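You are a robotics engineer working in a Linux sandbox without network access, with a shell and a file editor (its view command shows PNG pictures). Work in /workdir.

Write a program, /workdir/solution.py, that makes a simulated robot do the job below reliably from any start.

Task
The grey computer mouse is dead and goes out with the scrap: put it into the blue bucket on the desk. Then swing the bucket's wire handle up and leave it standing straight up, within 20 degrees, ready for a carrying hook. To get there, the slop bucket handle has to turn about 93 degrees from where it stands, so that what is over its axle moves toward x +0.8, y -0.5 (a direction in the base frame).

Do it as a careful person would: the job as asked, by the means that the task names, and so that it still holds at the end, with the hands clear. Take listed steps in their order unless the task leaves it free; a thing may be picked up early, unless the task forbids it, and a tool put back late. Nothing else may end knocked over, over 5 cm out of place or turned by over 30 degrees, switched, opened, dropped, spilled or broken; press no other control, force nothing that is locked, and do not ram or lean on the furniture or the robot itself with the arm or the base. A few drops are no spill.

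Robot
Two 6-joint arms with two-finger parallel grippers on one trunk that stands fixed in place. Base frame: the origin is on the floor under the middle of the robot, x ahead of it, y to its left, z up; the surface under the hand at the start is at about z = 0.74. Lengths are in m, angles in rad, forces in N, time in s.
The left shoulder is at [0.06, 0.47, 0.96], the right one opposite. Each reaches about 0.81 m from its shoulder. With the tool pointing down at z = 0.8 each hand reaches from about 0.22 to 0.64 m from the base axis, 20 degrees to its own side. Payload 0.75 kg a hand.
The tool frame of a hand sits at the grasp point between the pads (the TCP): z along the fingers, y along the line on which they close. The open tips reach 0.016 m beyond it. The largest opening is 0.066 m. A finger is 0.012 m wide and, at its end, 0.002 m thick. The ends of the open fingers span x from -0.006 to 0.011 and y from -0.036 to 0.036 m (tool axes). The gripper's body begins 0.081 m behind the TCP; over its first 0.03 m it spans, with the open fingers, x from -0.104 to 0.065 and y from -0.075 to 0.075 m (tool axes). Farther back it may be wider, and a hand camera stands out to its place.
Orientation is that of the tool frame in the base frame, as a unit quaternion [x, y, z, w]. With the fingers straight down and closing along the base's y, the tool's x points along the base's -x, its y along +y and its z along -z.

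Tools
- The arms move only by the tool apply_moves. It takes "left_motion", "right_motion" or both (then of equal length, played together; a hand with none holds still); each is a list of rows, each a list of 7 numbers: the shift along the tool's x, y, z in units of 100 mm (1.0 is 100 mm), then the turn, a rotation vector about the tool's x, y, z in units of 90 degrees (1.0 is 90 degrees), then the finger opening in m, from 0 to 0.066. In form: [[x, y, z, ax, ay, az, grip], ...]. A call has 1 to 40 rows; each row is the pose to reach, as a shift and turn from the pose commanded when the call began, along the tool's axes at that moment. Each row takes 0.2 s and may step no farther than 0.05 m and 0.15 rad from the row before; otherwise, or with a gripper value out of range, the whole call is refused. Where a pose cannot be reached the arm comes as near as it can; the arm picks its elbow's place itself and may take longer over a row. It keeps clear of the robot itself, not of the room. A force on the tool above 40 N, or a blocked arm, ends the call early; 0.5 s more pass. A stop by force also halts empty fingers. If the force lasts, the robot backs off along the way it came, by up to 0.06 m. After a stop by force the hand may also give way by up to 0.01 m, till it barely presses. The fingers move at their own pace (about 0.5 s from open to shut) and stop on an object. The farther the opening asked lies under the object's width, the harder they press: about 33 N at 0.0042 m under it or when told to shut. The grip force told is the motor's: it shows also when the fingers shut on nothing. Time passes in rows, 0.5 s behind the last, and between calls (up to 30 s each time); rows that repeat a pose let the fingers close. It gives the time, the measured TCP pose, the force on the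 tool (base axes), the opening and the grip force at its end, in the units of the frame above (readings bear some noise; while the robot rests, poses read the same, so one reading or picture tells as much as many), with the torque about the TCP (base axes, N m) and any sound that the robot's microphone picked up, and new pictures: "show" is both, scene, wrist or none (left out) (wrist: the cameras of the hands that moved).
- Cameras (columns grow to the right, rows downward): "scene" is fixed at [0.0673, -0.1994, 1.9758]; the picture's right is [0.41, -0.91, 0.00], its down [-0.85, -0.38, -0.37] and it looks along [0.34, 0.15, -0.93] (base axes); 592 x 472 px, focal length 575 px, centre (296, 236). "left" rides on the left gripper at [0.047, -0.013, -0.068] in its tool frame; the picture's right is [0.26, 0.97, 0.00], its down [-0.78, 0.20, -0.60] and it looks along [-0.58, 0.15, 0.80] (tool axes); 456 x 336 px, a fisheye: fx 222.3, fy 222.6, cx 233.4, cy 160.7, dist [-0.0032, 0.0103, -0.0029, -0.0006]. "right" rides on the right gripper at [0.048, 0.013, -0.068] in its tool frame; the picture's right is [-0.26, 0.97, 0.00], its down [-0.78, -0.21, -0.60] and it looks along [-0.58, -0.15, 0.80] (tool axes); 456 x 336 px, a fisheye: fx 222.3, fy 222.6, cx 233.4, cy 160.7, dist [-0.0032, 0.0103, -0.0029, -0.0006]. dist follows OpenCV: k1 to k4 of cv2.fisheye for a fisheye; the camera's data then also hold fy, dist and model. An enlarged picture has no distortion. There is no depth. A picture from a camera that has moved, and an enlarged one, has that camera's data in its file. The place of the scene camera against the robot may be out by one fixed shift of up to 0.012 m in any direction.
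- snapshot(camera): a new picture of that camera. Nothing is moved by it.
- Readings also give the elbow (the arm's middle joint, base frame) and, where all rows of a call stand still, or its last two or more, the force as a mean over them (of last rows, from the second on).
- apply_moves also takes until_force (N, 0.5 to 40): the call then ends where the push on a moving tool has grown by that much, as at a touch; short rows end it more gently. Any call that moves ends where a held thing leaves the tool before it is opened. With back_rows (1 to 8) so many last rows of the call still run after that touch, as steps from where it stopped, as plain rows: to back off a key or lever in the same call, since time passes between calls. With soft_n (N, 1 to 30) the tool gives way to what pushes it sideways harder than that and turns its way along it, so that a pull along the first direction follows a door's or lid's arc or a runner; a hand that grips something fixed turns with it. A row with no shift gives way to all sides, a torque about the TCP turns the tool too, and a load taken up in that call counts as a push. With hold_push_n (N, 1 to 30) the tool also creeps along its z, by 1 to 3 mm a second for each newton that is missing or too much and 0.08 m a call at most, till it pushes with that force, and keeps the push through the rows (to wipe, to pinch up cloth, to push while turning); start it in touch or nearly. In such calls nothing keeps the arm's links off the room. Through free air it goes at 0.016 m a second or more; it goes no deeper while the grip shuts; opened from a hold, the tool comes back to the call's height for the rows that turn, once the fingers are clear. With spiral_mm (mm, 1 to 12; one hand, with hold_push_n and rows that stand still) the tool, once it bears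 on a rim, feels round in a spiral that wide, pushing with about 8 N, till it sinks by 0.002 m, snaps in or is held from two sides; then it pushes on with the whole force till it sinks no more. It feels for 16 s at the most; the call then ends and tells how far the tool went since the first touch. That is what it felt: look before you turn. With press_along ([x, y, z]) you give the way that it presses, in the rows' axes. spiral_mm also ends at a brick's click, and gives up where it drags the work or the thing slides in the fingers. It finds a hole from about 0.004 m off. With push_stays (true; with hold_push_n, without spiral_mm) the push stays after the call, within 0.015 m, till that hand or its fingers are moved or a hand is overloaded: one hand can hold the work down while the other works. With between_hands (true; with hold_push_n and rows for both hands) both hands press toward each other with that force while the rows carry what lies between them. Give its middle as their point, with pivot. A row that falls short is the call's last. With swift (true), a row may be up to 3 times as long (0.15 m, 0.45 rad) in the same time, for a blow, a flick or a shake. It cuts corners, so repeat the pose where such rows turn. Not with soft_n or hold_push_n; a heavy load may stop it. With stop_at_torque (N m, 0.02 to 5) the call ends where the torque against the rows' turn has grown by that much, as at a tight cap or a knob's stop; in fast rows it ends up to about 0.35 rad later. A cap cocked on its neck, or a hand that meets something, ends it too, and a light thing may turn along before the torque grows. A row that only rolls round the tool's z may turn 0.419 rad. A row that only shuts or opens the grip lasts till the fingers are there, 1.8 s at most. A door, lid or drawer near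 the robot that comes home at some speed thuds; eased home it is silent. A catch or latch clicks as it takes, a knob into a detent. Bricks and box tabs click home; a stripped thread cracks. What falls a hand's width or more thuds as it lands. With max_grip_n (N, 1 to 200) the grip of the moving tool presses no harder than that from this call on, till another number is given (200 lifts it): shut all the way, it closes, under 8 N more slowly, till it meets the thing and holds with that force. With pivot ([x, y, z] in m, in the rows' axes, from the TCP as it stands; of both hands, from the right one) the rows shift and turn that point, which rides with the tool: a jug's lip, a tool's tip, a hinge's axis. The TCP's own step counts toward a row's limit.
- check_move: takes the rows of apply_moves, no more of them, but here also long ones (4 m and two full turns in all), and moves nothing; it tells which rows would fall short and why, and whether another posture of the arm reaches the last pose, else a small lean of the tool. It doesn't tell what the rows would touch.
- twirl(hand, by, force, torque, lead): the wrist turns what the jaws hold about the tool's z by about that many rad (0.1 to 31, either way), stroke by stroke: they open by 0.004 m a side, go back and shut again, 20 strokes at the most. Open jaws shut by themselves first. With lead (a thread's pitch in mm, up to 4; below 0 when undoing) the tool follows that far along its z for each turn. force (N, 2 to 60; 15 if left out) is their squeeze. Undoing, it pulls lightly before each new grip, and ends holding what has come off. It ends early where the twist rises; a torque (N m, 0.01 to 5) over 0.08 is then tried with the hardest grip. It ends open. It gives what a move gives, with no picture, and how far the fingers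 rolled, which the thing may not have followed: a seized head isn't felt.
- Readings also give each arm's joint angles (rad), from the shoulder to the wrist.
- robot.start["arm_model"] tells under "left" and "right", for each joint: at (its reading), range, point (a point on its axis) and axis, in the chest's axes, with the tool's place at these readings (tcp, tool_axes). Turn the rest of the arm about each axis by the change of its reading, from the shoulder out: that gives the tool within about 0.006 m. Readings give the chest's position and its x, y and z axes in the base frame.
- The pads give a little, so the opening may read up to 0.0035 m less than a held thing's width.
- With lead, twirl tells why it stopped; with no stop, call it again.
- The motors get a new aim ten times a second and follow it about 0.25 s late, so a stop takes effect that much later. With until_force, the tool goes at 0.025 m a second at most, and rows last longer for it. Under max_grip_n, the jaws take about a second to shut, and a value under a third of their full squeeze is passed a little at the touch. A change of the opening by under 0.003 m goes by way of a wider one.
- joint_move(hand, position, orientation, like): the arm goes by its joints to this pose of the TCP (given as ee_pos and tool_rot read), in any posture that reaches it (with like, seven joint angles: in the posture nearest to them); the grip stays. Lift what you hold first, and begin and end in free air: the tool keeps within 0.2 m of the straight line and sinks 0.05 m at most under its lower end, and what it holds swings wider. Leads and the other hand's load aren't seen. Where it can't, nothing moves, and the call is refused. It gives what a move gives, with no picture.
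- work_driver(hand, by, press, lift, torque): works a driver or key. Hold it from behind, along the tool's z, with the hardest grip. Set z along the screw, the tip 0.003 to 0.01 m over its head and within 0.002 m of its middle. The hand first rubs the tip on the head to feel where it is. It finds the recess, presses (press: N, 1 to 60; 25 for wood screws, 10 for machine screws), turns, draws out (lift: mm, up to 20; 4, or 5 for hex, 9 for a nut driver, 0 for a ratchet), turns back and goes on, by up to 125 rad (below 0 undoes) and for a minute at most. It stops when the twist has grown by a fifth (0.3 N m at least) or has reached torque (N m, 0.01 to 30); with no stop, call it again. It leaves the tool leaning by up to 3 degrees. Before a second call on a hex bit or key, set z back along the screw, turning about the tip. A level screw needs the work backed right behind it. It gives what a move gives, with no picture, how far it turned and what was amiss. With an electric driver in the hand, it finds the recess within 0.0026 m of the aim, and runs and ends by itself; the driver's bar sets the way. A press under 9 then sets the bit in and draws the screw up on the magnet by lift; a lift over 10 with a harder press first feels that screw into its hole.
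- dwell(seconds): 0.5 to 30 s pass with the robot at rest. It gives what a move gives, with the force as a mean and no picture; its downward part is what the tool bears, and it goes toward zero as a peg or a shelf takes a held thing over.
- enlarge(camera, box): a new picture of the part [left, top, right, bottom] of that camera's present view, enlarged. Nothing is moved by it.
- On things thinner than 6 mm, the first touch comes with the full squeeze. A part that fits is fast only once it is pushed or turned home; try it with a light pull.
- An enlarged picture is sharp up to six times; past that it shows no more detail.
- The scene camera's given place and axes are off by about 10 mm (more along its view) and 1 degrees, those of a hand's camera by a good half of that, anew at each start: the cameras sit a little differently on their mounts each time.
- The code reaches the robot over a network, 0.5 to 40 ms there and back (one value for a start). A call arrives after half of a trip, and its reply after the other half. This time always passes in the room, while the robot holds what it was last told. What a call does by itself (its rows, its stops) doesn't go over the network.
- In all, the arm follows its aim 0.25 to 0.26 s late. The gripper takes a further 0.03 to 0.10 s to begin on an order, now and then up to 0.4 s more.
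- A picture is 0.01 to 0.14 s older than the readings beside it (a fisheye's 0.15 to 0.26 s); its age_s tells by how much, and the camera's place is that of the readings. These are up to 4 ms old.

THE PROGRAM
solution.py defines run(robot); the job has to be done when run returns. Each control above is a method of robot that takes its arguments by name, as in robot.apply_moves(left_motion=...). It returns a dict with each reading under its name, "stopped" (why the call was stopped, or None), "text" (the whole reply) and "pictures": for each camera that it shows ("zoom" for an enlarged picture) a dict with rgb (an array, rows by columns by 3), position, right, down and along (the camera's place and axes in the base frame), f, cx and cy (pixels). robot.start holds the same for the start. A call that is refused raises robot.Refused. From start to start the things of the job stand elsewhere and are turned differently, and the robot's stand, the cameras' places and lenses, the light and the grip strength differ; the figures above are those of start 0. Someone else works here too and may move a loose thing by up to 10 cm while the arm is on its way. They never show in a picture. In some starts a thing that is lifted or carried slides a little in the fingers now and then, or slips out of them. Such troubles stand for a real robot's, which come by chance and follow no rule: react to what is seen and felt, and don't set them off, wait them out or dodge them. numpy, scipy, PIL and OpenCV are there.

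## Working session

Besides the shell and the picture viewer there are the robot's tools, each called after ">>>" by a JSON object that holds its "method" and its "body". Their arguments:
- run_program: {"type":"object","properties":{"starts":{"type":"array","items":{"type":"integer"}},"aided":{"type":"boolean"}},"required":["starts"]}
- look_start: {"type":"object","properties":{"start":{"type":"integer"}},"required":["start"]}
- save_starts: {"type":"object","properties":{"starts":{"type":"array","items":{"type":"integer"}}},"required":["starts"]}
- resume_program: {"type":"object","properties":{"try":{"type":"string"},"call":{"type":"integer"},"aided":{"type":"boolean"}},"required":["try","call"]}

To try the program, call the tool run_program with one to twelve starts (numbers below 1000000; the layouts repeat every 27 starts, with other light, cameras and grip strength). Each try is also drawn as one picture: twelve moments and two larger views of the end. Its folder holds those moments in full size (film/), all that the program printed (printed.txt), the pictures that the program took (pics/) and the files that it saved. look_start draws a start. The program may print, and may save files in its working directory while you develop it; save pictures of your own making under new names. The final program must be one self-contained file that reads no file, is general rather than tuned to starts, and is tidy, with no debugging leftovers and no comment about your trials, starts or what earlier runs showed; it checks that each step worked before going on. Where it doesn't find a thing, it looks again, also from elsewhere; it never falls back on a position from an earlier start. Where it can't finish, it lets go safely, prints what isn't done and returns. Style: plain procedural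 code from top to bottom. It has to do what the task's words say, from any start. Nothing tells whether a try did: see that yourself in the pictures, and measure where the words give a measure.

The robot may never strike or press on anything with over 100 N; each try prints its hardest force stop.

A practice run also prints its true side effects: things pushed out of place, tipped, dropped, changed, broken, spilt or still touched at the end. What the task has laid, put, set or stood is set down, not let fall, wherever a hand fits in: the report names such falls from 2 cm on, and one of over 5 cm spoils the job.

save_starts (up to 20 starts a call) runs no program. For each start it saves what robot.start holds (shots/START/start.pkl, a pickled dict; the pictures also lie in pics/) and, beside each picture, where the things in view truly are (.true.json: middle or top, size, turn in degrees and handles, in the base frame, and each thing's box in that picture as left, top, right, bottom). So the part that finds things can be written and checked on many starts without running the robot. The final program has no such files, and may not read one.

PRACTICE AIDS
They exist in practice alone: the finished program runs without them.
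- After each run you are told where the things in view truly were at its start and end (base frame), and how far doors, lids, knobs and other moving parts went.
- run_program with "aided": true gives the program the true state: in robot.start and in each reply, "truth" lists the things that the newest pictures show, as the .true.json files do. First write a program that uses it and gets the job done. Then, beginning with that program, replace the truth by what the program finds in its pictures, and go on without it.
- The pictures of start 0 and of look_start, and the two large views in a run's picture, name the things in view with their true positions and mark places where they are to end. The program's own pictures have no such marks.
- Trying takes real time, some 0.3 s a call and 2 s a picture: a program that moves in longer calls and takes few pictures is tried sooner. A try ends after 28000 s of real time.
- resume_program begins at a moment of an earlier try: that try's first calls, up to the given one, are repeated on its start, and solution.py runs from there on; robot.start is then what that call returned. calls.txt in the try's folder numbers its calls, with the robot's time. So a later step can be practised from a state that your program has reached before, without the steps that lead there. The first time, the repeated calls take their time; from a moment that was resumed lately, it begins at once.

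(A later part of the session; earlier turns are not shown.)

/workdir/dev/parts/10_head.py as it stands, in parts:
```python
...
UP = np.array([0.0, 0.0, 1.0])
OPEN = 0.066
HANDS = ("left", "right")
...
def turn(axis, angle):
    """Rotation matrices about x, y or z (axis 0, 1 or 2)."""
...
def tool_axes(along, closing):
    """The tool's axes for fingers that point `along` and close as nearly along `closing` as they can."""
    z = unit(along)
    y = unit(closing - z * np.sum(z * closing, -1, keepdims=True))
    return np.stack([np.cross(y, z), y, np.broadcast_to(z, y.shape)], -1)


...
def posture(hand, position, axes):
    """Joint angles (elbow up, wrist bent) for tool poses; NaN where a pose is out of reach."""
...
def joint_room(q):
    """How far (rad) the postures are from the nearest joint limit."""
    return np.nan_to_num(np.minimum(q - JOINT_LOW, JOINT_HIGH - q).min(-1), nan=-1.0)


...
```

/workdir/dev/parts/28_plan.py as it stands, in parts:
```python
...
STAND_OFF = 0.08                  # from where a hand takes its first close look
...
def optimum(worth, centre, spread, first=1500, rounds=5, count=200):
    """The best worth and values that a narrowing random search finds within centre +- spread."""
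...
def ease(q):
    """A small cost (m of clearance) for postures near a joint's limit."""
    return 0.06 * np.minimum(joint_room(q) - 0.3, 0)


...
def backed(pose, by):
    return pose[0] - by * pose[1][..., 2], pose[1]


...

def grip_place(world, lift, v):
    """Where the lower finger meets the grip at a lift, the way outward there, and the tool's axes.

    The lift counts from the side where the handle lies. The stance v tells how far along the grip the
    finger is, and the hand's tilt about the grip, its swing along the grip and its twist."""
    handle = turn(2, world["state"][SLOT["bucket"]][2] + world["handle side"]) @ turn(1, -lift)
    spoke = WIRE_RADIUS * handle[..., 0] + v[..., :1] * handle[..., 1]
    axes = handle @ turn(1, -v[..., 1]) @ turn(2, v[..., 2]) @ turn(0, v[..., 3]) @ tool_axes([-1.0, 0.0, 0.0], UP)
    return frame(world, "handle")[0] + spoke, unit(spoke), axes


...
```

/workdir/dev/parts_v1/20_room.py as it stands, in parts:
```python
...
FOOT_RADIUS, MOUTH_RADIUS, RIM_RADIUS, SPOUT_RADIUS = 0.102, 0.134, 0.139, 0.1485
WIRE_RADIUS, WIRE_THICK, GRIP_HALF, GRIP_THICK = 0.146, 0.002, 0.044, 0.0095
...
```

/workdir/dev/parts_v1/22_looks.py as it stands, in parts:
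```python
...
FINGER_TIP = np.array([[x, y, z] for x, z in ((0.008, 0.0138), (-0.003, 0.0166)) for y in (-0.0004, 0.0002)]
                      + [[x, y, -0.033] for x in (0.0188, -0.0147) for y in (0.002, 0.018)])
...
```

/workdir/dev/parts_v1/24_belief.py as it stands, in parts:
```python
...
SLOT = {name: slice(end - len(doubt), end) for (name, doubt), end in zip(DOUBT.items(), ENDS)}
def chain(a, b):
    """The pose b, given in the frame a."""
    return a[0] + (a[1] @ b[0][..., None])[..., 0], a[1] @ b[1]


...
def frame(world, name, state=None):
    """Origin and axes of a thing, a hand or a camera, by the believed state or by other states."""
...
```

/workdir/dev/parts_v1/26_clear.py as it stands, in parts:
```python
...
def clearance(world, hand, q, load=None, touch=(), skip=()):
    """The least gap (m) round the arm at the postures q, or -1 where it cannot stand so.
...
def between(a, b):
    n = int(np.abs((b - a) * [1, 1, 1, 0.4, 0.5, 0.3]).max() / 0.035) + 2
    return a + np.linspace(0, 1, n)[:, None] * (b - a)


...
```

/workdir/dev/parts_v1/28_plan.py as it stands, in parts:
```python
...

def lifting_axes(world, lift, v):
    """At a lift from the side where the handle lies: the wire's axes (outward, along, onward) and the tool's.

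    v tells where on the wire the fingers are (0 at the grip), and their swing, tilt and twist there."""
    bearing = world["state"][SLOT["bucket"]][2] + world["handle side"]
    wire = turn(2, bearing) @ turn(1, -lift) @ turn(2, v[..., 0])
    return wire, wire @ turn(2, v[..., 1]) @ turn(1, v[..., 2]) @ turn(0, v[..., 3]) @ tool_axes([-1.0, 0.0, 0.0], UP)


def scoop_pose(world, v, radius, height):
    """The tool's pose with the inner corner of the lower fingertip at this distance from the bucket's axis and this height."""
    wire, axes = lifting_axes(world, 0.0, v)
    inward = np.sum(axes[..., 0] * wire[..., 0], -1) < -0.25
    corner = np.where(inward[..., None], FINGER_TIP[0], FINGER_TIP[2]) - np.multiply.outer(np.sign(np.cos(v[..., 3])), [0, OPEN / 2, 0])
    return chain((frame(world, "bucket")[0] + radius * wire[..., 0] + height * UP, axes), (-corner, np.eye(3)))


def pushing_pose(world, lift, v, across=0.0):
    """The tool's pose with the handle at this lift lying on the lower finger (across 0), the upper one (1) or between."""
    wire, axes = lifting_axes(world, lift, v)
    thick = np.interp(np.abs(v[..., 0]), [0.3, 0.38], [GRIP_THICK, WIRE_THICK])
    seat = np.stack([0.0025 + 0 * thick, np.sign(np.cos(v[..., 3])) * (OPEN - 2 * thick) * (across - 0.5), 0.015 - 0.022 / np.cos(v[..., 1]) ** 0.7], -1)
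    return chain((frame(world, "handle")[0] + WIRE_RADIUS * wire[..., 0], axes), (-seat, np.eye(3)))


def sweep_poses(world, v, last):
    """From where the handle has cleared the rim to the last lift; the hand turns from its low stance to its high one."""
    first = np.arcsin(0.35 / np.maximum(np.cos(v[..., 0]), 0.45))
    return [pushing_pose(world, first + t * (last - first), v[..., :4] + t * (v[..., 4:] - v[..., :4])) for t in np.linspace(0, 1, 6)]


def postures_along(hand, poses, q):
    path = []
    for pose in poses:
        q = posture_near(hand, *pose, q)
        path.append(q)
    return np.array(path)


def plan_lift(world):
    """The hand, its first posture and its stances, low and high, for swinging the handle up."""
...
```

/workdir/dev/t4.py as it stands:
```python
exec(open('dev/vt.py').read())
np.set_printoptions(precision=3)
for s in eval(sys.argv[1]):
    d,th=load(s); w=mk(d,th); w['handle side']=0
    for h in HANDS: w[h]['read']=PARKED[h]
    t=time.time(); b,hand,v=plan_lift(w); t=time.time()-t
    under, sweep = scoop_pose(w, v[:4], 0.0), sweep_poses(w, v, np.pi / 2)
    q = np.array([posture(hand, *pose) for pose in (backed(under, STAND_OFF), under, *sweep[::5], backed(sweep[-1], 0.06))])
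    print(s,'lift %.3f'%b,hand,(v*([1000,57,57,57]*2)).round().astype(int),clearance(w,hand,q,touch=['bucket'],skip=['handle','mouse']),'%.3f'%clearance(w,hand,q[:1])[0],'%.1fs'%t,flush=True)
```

```bash
cd /workdir && python - <<'E'
s=open('dev/parts/28_plan.py').read()
a=s.index('def grip_place')
s=s[:a]+'''def lifting_axes(world, lift, v):
    """At a lift from the side where the handle lies: the wire's axes (outward, along, onward) and the tool's.

    The stance v tells where on the wire's arc the fingers are (0 at the grip), and the hand's tilt about
    the wire, its swing along the wire and its twist."""
    wire = turn(2, world["state"][SLOT["bucket"]][2] + world["handle side"]) @ turn(1, -lift) @ turn(2, v[..., 0])
    return wire, wire @ turn(1, -v[..., 1]) @ turn(2, v[..., 2]) @ turn(0, v[..., 3]) @ tool_axes([-1.0, 0.0, 0.0], UP)


def girth(v):
    """The handle's half thickness where the fingers meet it."""
    return np.interp(np.abs(v[..., :1]), [0.24, 0.34], [GRIP_THICK, WIRE_THICK])


def scoop_pose(world, v, rise, deeper=0.0):
    """The tool's pose with its lower fingertip just outside the rim: under the lying handle (rise 0) or above the rim (1)."""
    wire, axes = lifting_axes(world, 0.0, v)
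    nearer = np.sum(axes @ (FINGER_TIP[0] - FINGER_TIP[2]) * wire[..., 0], -1, keepdims=True) < 0
    corner = np.where(nearer, FINGER_TIP[0], FINGER_TIP[2]) - np.sign(np.cos(v[..., 3:4])) * [0, OPEN / 2, 0]
    height = 0.032 * rise - (0.007 + (girth(v) + 0.012) / np.cos(v[..., 1:2])) * (1 - rise)
    tip = frame(world, "handle")[0] + (RIM_RADIUS - 0.004 + girth(v) - deeper) * wire[..., 0] + height * UP
    return chain((tip, axes), (-corner, np.eye(3)))


def pushing_pose(world, lift, v, across=0.0):
    """The tool's pose with the handle at this lift lying on the lower finger (across 0), the upper one (1) or between."""
    wire, axes = lifting_axes(world, lift, v)
    slack = OPEN - 2 * girth(v)[..., 0] - 0.024 * np.abs(np.sin(v[..., 3]))
    seat = np.stack([0.0025 + 0 * slack, np.sign(np.cos(v[..., 3])) * slack * (across - 0.5), 0.015 - 0.022 / np.cos(v[..., 2]) ** 0.7], -1)
    return chain((frame(world, "handle")[0] + WIRE_RADIUS * wire[..., 0], axes), (-seat, np.eye(3)))


def sweep_poses(world, v, last):
    """From where the handle has cleared the rim to the last lift; the hand turns from its low stance to its high one."""
    first = np.arcsin((0.32 + 0.1 * v[..., 1]) / np.maximum(np.cos(v[..., 0]), 0.55))
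    return [pushing_pose(world, first + t * (last - first), v[..., :4] + t * (v[..., 4:] - v[..., :4])) for t in np.linspace(0, 1, 6)]


def plan_lift(world):
    """How well the handle can be swung up, by which hand, and that hand's stances, low and high."""
    plans = []
    for hand, twist, arc in [(hand, twist, arc) for hand in HANDS for twist in (0, np.pi) for arc in (0.22, 1.15)]:
        def worth(v):
            under, sweep = scoop_pose(world, v[:, :4], 0.0), sweep_poses(world, v, np.pi / 2)
            q = np.array([posture(hand, *pose) for pose in (backed(under, STAND_OFF), under, *sweep, backed(sweep[-1], 0.06))])
            q[:, joint_room(q).min(0) < 0.06] = np.nan
            gap = clearance(world, hand, q, touch=["bucket"], skip=["handle", "mouse"])
            awkward = (v - [0, 0.6, 0, twist, 0, 0, 0, twist]) ** 2 @ [0.008, 0.008, 0.006, 0.06, 0.015, 0.004, 0.004, 0.02]
            thin = 1.5 * (GRIP_THICK - girth(v)[:, 0])
            return (np.minimum(gap, 0.03) + 0.6 * ease(q)).min(0) - awkward - thin - 0.004 * np.sum(np.diff(q, axis=0) ** 2, (0, 2))

        best, v = optimum(worth, np.array([0, 0.5, 0, twist, 0, 0, 0, twist]), np.array([arc, 0.7, 1.05, 0.3, 0.8 * arc, 1.0, 1.1, 0.5]),
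                          first=int(12000 * arc), rounds=7, count=150)
        plans.append((best, hand, v))
    return max(plans, key=lambda plan: plan[0])


'''
open('dev/parts/28_plan.py','w').write(s)
E
sed -i 's/\[1000,57,57,57\]/[57,57,57,57]/' dev/t4.py
export OMP_NUM_THREADS=1 OPENBLAS_NUM_THREADS=1; (python dev/t4.py "range(14)" > /tmp/o1 2>&1 &  python dev/t4.py "range(14,27)" > /tmp/o2 2>&1; wait); cat /tmp/o1 /tmp/o2
```

```text
0 lift 0.022 left [ -3  50  -5 180   3 -32  -8 182] [0.124 0.046 0.099 0.082 0.087] 0.043 3.7s
1 lift 0.017 right [ -6  21  -8   1 -23 -39 -24   5] [0.125 0.069 0.078 0.105 0.142] 0.061 2.0s
2 lift 0.024 left [ -3  39 -15 180   3 -28   4 179] [0.05  0.041 0.052 0.054 0.041] 0.050 3.3s
3 lift 0.025 left [ 12  34  21 178   5 -27  16 183] [0.106 0.04  0.03  0.052 0.036] 0.053 2.7s
4 lift 0.024 left [  6  35  18  -1   0 -26  -3   2] [0.093 0.061 0.088 0.069 0.077] 0.053 3.6s
5 lift 0.025 left [  1  36  -9 181   8 -22  10 173] [0.031 0.061 0.092 0.102 0.101] 0.031 3.3s
6 lift 0.021 right [ -8  22 -16   3 -16 -21 -33  -3] [0.117 0.059 0.07  0.113 0.134] 0.057 2.1s
7 lift 0.012 left [31 38 27 -2  9  1 12  1] [0.07  0.03  0.061 0.08  0.061] 0.056 2.3s
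8 lift -0.014 left [66 15 49  4 42 24 20  9] [0.062 0.027 0.027 0.066 0.09 ] 0.052 1.5s
9 lift 0.025 left [-11  44 -29 180  -9  -4 -17 179] [0.045 0.047 0.064 0.084 0.065] 0.043 2.2s
10 lift 0.027 left [  1  36  -3 180   4 -12   9 177] [0.083 0.061 0.092 0.065 0.062] 0.058 3.0s
11 lift 0.026 left [ -2  32   2   0  -6 -18 -15   1] [0.084 0.065 0.09  0.081 0.081] 0.060 2.8s
12 lift 0.027 left [  2  37   8 177   6 -18   7 183] [0.072 0.055 0.084 0.055 0.05 ] 0.056 2.9s
13 lift 0.024 left [ 11  27  25   1   9 -32  28  -9] [0.07  0.048 0.033 0.109 0.096] 0.058 2.2s
14 lift 0.009 left [-29  55 -35 177  -4   5 -18 175] [0.049 0.031 0.034 0.086 0.064] 0.040 2.0s
15 lift 0.024 left [  5  35  17   1  -3 -29   0   2] [0.096 0.062 0.088 0.086 0.093] 0.054 3.6s
16 lift 0.019 right [-12  21 -31   1  -9 -35 -49   2] [0.121 0.047 0.052 0.087 0.094] 0.059 1.6s
17 lift 0.026 left [ -6  35   4   1  -6 -16 -17   5] [0.085 0.064 0.092 0.067 0.074] 0.058 2.8s
18 lift 0.025 left [-11  40 -32 179  -7  -9 -21 182] [0.05  0.05  0.059 0.078 0.06 ] 0.047 2.4s
19 lift 0.024 left [ -4  37 -21 180   5 -25  -1 179] [0.063 0.059 0.082 0.082 0.071] 0.052 3.3s
20 lift 0.025 left [-12  48 -25 178  -6 -11 -23 178] [0.045 0.044 0.069 0.081 0.063] 0.041 2.4s
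21 lift 0.023 left [  3  50  -3 180   0 -28   1 184] [0.123 0.046 0.095 0.091 0.083] 0.043 3.5s
22 lift 0.022 left [ 12  37  38   2  10 -26  24 -12] [0.079 0.03  0.048 0.102 0.088] 0.048 2.1s
23 lift 0.022 left [  3  50   1   2   4 -35 -10   0] [0.123 0.045 0.095 0.078 0.081] 0.044 2.8s
24 lift 0.027 left [-10  40  -9   0  -4  -7 -14  -2] [0.071 0.05  0.081 0.038 0.034] 0.051 2.5s
25 lift 0.024 left [  2  25   6   1  -5 -37 -10  -3] [0.094 0.073 0.088 0.089 0.104] 0.063 3.0s
26 lift 0.005 left [48 22 40 -1  6  6 27  4] [0.049 0.031 0.036 0.096 0.076] 0.049 1.8s
```

```bash
cd /workdir
sed -n 1,112p dev/parts/28_plan.py; wc -l dev/parts/*
```

```text
# ---------------------------------------------------------------- planning

PARKED = {"left": np.array([0.5, -0.7, 1.9, 0.0, 1.7, 0.0]), "right": np.array([0.0, -0.7, 1.9, 0.0, 1.7, 0.0])}
STAND_OFF = 0.08                  # from where a hand takes its first close look
MOUSE_SEAT = DESK_TOP + 0.0015    # between the bare desk and the top of the mouse pad


def optimum(worth, centre, spread, first=1500, rounds=5, count=200):
    """The best worth and values that a narrowing random search finds within centre +- spread."""
    rng = np.random.default_rng(1)
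    best, width = np.zeros((1, len(centre))), 1.0
    for n in [first] + [count] * rounds:
        trials = best[rng.integers(len(best), size=n)] + width * rng.uniform(-1, 1, (n, len(centre)))
        trials = np.vstack([best, np.clip(trials, -1, 1)])
        worths = np.nan_to_num(worth(centre + trials * spread), nan=-9.0)
        best, width = trials[np.argsort(-worths)[:8]], min(0.55 * width, 0.4)
    return worths.max(), centre + best[0] * spread


def ease(q):
    """A small cost (m of clearance) for postures near a joint's limit."""
    return 0.06 * np.minimum(joint_room(q) - 0.3, 0)


def hold(tilt, side):
    """The tool's pose in the mouse's frame for a pinch of its buttons; a tilt above 0 leans the hand beyond the nose."""
    axes = turn(1, tilt) @ tool_axes(-UP, np.multiply.outer(np.where(side > 0, 1, -1), [0.0, 1.0, 0.0]))
    rearward = np.multiply.outer(np.minimum(tilt, 0), [0.018, 0.0, -0.005])
    return PINCH + rearward - PAD * axes[..., 2], axes


def backed(pose, by):
    return pose[0] - by * pose[1][..., 2], pose[1]


def pinch_worth(world, hand, mouse, tilt, side):
    """How freely a hand comes to this hold on a mouse that lies so."""
    origin, axes = hold(tilt, side)
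    body = origin[:, None] + LINK_BALLS[4][:, :3] @ np.swapaxes(axes, 1, 2)
    over = (ball_distance(body, MOUSE_BALLS[:, :3], MOUSE_BALLS[:, 3]) - LINK_BALLS[4][:, 3]).min(1)
    q = np.array([posture(hand, *backed(chain(mouse, (origin, axes)), by)) for by in (0.0, 0.08)])
    gap = np.minimum(clearance(world, hand, q, touch=["desk"], skip=["mouse", "other arm"]), over)
    return (np.minimum(gap, 0.035) + ease(q)).min(0) - 0.004 * np.abs(q[1] - q[0]).max(-1) - 0.008 * (side > 0)


def bucket_postures(world, load, v, height):
    """The left arm's postures that hold the mouse over the bucket's floor; v is its shift, yaw, roll and pitch."""
    centre = frame(world, "bucket")[0]
    way = SHOULDER["left"] - centre
    axes = turn(2, np.arctan2(way[1], way[0]) + v[..., 2]) @ turn(0, v[..., 3]) @ turn(1, v[..., 4])
    lowest = (axes[..., 2, :] @ MOUSE_SKIN.T).min(-1)
    origin = centre + np.stack([v[..., 0], v[..., 1], height - lowest], -1)
    return posture("left", *chain((origin, axes), inverse(load)))


def floor_pose(world, load, inertia, **effort):
    """How well, and how, a held mouse can be laid on the bucket's floor: clear of the wall and as flat as may be."""
    def worth(v):
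        q = bucket_postures(world, load, v, BUCKET_FLOOR - 0.006)
        gap = clearance(world, "left", q, load, touch=["desk"], skip=["other arm"])
        rolled = q[:, 5] - joints(world, "left")[5]
        return np.minimum(gap, 0.02) + 0.3 * ease(q) - 0.008 * v[:, 4] ** 2 - 0.03 * v[:, 3] ** 2 - inertia * rolled ** 2

    return optimum(worth, np.array([0, 0, 0, 0, -0.3]), np.array([0.05, 0.05, np.pi, 0.25, 1.0]), **effort)


def plan_entry(world):
    """The left arm's postures from above the rim down to the floor, with the mouse as it is held now."""
    load = load_of(world, "left")
    v = floor_pose(world, load, 0.001, first=6000, rounds=7)[1]
    heights = np.linspace(BUCKET_FLOOR - 0.006, BUCKET_TOP + 0.04, 16)
    path = [bucket_postures(world, load, v, heights[0])]
    for height in heights[1:]:
        def worth(trials):
            q = bucket_postures(world, load, trials, height)
            gap = clearance(world, "left", np.array([q, (q + path[-1]) / 2]), load, touch=["desk"]).min(0)
            return np.minimum(gap, 0.035) + 0.3 * ease(q) - 0.03 * np.sum((q - path[-1]) ** 2, -1)

        v = optimum(worth, v, np.array([0.015, 0.015, 0.1, 0.08, 0.15]), first=100, rounds=2, count=60)[1]
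        path.append(bucket_postures(world, load, v, height))
    return np.array(path[::-1])


def desk_under(world, points):
    """How far these points are from the desk's front edge."""
    x, y, _ = within(world, "desk", points)
    return np.minimum(x - np.interp(np.abs(y), CUT_OUT[:, 1], CUT_OUT[:, 0]), 0.55 - np.abs(y))


def plan_pick(world):
    """Hand, tilt and side for the next pick, and where to set the mouse down; no place if it can go into the bucket.

    Only the left arm reaches the bucket's floor, and best with the mouse's nose toward it."""
    mouse = frame(world, "mouse")
    tilts = np.radians([-45, -25, 0, 25, 45])
    into = {side: [floor_pose(world, inverse(hold(tilt, side)), 0.0, rounds=4, count=100)[0] for tilt in tilts] for side in (-1, 1)}

    def left_worth(pose, tilt, side):
        entry = np.where(side > 0, np.interp(tilt, tilts, into[1]) - 0.002, np.interp(tilt, tilts, into[-1]))
        return pinch_worth(world, "left", pose, tilt, side) + 1.5 * (entry - 0.02) - 0.004 * tilt ** 2

    def spot(v):
        return v[..., 2:4] @ np.eye(2, 3) + MOUSE_SEAT * UP, turn(2, v[..., 4])

    direct, v = optimum(lambda v: left_worth(mouse, v[:, 0], v[:, 1]), np.zeros(2), np.array([0.85, 1]), first=200, rounds=1)
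    plans = [(direct + 0.01, "left", *v, None)]
    if direct > 0.004:
        return plans[0]
    for hand in HANDS:
        def worth(v):
            first = pinch_worth(world, hand, mouse, v[:, 0], v[:, 1]) - 0.004 * v[:, 0] ** 2
            v = np.where(first[:, None] > 0, v, np.nan)
  115 dev/parts/10_head.py
   59 dev/parts/20_room.py
  114 dev/parts/22_looks.py
  267 dev/parts/24_belief.py
  128 dev/parts/26_clear.py
  181 dev/parts/28_plan.py
  134 dev/parts/30_motion.py
  138 dev/parts/40_sight.py
  209 dev/parts/50_job.py
 1345 total
```

```bash
cd /workdir; wc dev/parts/*; cat dev/parts/10_head.py dev/parts/20_room.py
```

```text
  115   611  4307 dev/parts/10_head.py
   59   487  3543 dev/parts/20_room.py
  114   733  6012 dev/parts/22_looks.py
  267  1775 13706 dev/parts/24_belief.py
  128   677  5580 dev/parts/26_clear.py
  181  1394 10043 dev/parts/28_plan.py
  134   683  5938 dev/parts/30_motion.py
  138   767  6692 dev/parts/40_sight.py
  209   959  8651 dev/parts/50_job.py
 1345  8086 64472 total
import numpy as np
import cv2
from scipy.spatial import ConvexHull
from scipy.spatial.transform import Rotation

UP = np.array([0.0, 0.0, 1.0])
OPEN = 0.066
HANDS = ("left", "right")


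class Unfinished(Exception):
    """A step could not be done."""


# ---------------------------------------------------------------- geometry

def unit(v):
    v = np.asarray(v, float)
    return v / (np.linalg.norm(v, axis=-1, keepdims=True) + 1e-12)


def wrap(angle):
    return (angle + np.pi) % (2 * np.pi) - np.pi


def heading(angle):
    """The level direction(s) of these bearings."""
    return np.stack([np.cos(angle), np.sin(angle), np.zeros_like(angle, float)], -1)


def turn(axis, angle):
    """Rotation matrices about x, y or z (axis 0, 1 or 2)."""
    i, j = (axis + 1) % 3, (axis + 2) % 3
    m = np.zeros(np.shape(angle) + (3, 3))
    m[..., axis, axis] = 1
    m[..., i, i] = m[..., j, j] = np.cos(angle)
    m[..., j, i] = np.sin(angle)
    m[..., i, j] = -m[..., j, i]
    return m


def spin(vector):
    return Rotation.from_rotvec(vector).as_matrix()


def rotvec(matrix):
    return Rotation.from_matrix(matrix).as_rotvec()


def tool_axes(along, closing):
    """The tool's axes for fingers that point `along` and close as nearly along `closing` as they can."""
    z = unit(along)
    y = unit(closing - z * np.sum(z * closing, -1, keepdims=True))
    return np.stack([np.cross(y, z), y, np.broadcast_to(z, y.shape)], -1)


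# ---------------------------------------------------------------- kinematics

SHOULDER = {"left": np.array([0.06, 0.47, 0.96]), "right": np.array([0.06, -0.47, 0.96])}
JOINT_SIGN = {"left": np.array([-1, 1, 1, -1, 1, -1]), "right": np.ones(6)}
JOINT_LOW = np.array([-3.054, -1.815, 0.3, -3.054, 0.1, -3.054])    # elbow and wrist are kept from stretching straight
JOINT_HIGH = np.array([3.054, 1.221, 3.106, 3.054, 2.199, 3.054])
FRICTION = np.array([0.003, 0.003, 0.006, 0.004, 0.004, 0.005])    # how far each moving joint trails its command
UPPER_ARM = np.array([0.05955, 0.0, 0.3])
FOREARM = 0.3
HAND = 0.19974
TOOL_IN_WRIST = turn(1, np.pi / 2)


def links(hand, q):
    """Origin and axes of upper arm, forearm, lower forearm, wrist and tool at the postures q."""
    upper = turn(2, q[..., 0]) @ turn(1, q[..., 1])
    fore = upper @ turn(1, q[..., 2] - np.pi / 2)
    lower = fore @ turn(0, q[..., 3])
    wrist = lower @ turn(1, q[..., 4])
    tool = wrist @ turn(0, q[..., 5]) @ TOOL_IN_WRIST
    elbow = SHOULDER[hand] + upper @ UPPER_ARM
    centre = elbow + fore[..., 0] * FOREARM
    return [(np.broadcast_to(SHOULDER[hand], elbow.shape), upper), (elbow, fore), (centre, lower),
            (centre, wrist), (centre + tool[..., 2] * HAND, tool)]


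def tool_pose(hand, q):
    return links(hand, q)[-1]


def posture(hand, position, axes):
    """Joint angles (elbow up, wrist bent) for tool poses; NaN where a pose is out of reach."""
    w = position - axes[..., 2] * HAND - SHOULDER[hand]
    a, d = np.linalg.norm(UPPER_ARM), np.linalg.norm(w, axis=-1)
    rise = np.arctan2(w[..., 2], np.hypot(w[..., 0], w[..., 1]))
    at_shoulder = np.arccos(np.clip((a * a + d * d - FOREARM ** 2) / (2 * a * d), -1, 1))
    dip = np.arccos(np.clip((FOREARM ** 2 + d * d - a * a) / (2 * FOREARM * d), -1, 1)) - rise
    waist = np.arctan2(w[..., 1], w[..., 0])
    shoulder = np.arctan2(UPPER_ARM[2], UPPER_ARM[0]) - rise - at_shoulder
    m = np.swapaxes(turn(2, waist) @ turn(1, dip), -1, -2) @ axes @ TOOL_IN_WRIST.T
    q = np.stack([waist, shoulder, dip - shoulder + np.pi / 2, np.arctan2(m[..., 1, 0], -m[..., 2, 0]),
                  np.arccos(np.clip(m[..., 0, 0], -1, 1)), np.arctan2(m[..., 0, 1], m[..., 0, 2])], -1)
    return np.where((d < a + FOREARM)[..., None], q, np.nan)


def joint_room(q):
    """How far (rad) the postures are from the nearest joint limit."""
    return np.nan_to_num(np.minimum(q - JOINT_LOW, JOINT_HIGH - q).min(-1), nan=-1.0)


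def straight(hand, q, position, axes):
    """Postures that take the tool from posture q along a straight line to a pose."""
    p0, r0 = tool_pose(hand, q)
    twist = rotvec(axes @ r0.T)
    n = int(max(np.linalg.norm(position - p0) / 0.01, np.linalg.norm(twist) / 0.05)) + 1
    t = np.arange(1, n + 1)[:, None] / n
    return posture(hand, p0 + t * (position - p0), spin(t * twist) @ r0)


# ---------------------------------------------------------------- shapes of the room and the robot

DESK_TOP = 0.74
BEAM_FRONT, BEAM_TOP = 0.19, 0.835    # the beam that the arms stand on
# Furniture, measured from the desk's own origin, which is found in the scene picture: x, y and z ranges.
FURNITURE = np.array([
    [[0.597, 1.2], [-0.75, 0.75], [0.815, 0.842]],   # monitor riser
    [[0.66, 1.2], [-0.7, 0.11], [0.0, 0.87]],        # monitor foot
    [[0.65, 0.8], [0.4, 0.56], [0.0, 0.95]],         # mug
    [[0.57, 1.2], [-0.75, 0.75], [1.3, 2.0]],        # overhead shelf
    [[0.5, 0.7], [-0.65, -0.35], [1.42, 1.48]],      # scanner flap
    [[0.345, 0.56], [0.385, 0.635], [0.0, 0.85]],    # computer
    [[0.19, 0.31], [0.385, 0.435], [0.0, 0.78]],     # card rack
    [[0.36, 1.0], [0.68, 1.0], [0.0, 1.05]],         # side frames
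    [[0.36, 1.0], [-1.2, -0.68], [0.0, 1.05]],
    [[0.53, 1.0], [0.68, 1.0], [0.0, 2.0]],
    [[0.53, 1.0], [-1.0, -0.68], [0.0, 2.0]],
    [[0.47, 0.57], [-0.77, -0.6], [1.02, 1.23]],     # headphones
    [[0.33, 0.6], [-0.95, -0.66], [1.23, 1.6]],      # microphone
])
SHELF_FRONT, SHELF_TOP = 0.6, 1.34
MONITOR_CENTRE, MONITOR_RADIUS, MONITOR_HALF = np.array([0.064, -0.232]), 0.72, 0.48
CUT_OUT = np.array([[0.298, 0.14], [0.291, 0.18], [0.275, 0.21], [0.25, 0.243], [0.21, 0.272], [0.19, 0.295]])

BUCKET_FLOOR, BUCKET_TOP, AXLE_HEIGHT = 0.747, 1.005, 0.985
FOOT_RADIUS, MOUTH_RADIUS, RIM_RADIUS, SPOUT_RADIUS = 0.102, 0.134, 0.139, 0.1485
WIRE_RADIUS, WIRE_THICK, GRIP_HALF, GRIP_THICK = 0.146, 0.002, 0.044, 0.0095
HANDLE_DOWN = np.radians(-3)

PINCH = np.array([0.04, 0.0, 0.022])      # where the pads meet the mouse's button block, in the mouse's axes
PAD = 0.006                               # how far beyond the TCP the pads take it
MOUSE_BALLS = np.array([[x, y, 0.018, 0.018] for x, y in
                        [(-0.042, 0.0), (-0.02, -0.022), (-0.02, 0.013), (0.01, -0.018), (0.01, 0.013), (0.042, 0.0)]])
LINK_BALLS = [
    np.array([[0, 0, z, 0.04] for z in (0.12, 0.18, 0.24, 0.3)] + [[0.06, 0, 0.3, 0.045]]),
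    np.array([[0.04, 0, 0, 0.034], [0.075, 0, 0, 0.03]] + [[x, 0, 0, 0.021] for x in (0.1, 0.125, 0.15, 0.175)]),
    np.array([[x, y, 0, 0.026] for x in (-0.095, -0.07, -0.045) for y in (-0.01, 0.01)]),
    np.array([[x, 0, 0, 0.034] for x in (-0.005, 0.025, 0.055)]),
    np.array([[0, 0, -0.12, 0.03], [-0.045, 0, -0.12, 0.018]]
             + [[0, y, -0.093, 0.022] for y in (-0.06, -0.03, 0, 0.03, 0.06)]
             + [[x, y, z, r] for x, z, r in ((0.053, -0.077, 0.015), (-0.09, -0.103, 0.021), (-0.07, -0.112, 0.021))
                for y in (-0.01, 0.01)]),
]
FINGER_BALLS = np.array([[-0.002, 0.009, -0.028, 0.013], [-0.015, 0.012, -0.055, 0.017], [0.006, 0.012, -0.055, 0.017],
                         [0.002, 0.002, 0.011, 0.005], [0.0, 0.005, -0.006, 0.009]])
LINK_ENDS = np.cumsum([len(balls) for balls in LINK_BALLS])


def arm_balls(hand, q, opening=OPEN, load=None):
    """Centres and radii of balls that fill the arm, its fingers and a held mouse at the postures q."""
    finger = FINGER_BALLS + [0, opening / 2, 0, 0]
    on_tool = [LINK_BALLS[4], finger, finger * [1, -1, 1, 1]]
    if load is not None:
        on_tool.append(np.column_stack([load[0] + MOUSE_BALLS[:, :3] @ load[1].T, MOUSE_BALLS[:, 3]]))
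    balls = LINK_BALLS[:4] + [np.vstack(on_tool)]
    centres = [p[..., None, :] + b[:, :3] @ np.swapaxes(r, -1, -2) for (p, r), b in zip(links(hand, q), balls)]
    return np.concatenate(centres, -2), np.concatenate(balls)[:, 3]
```

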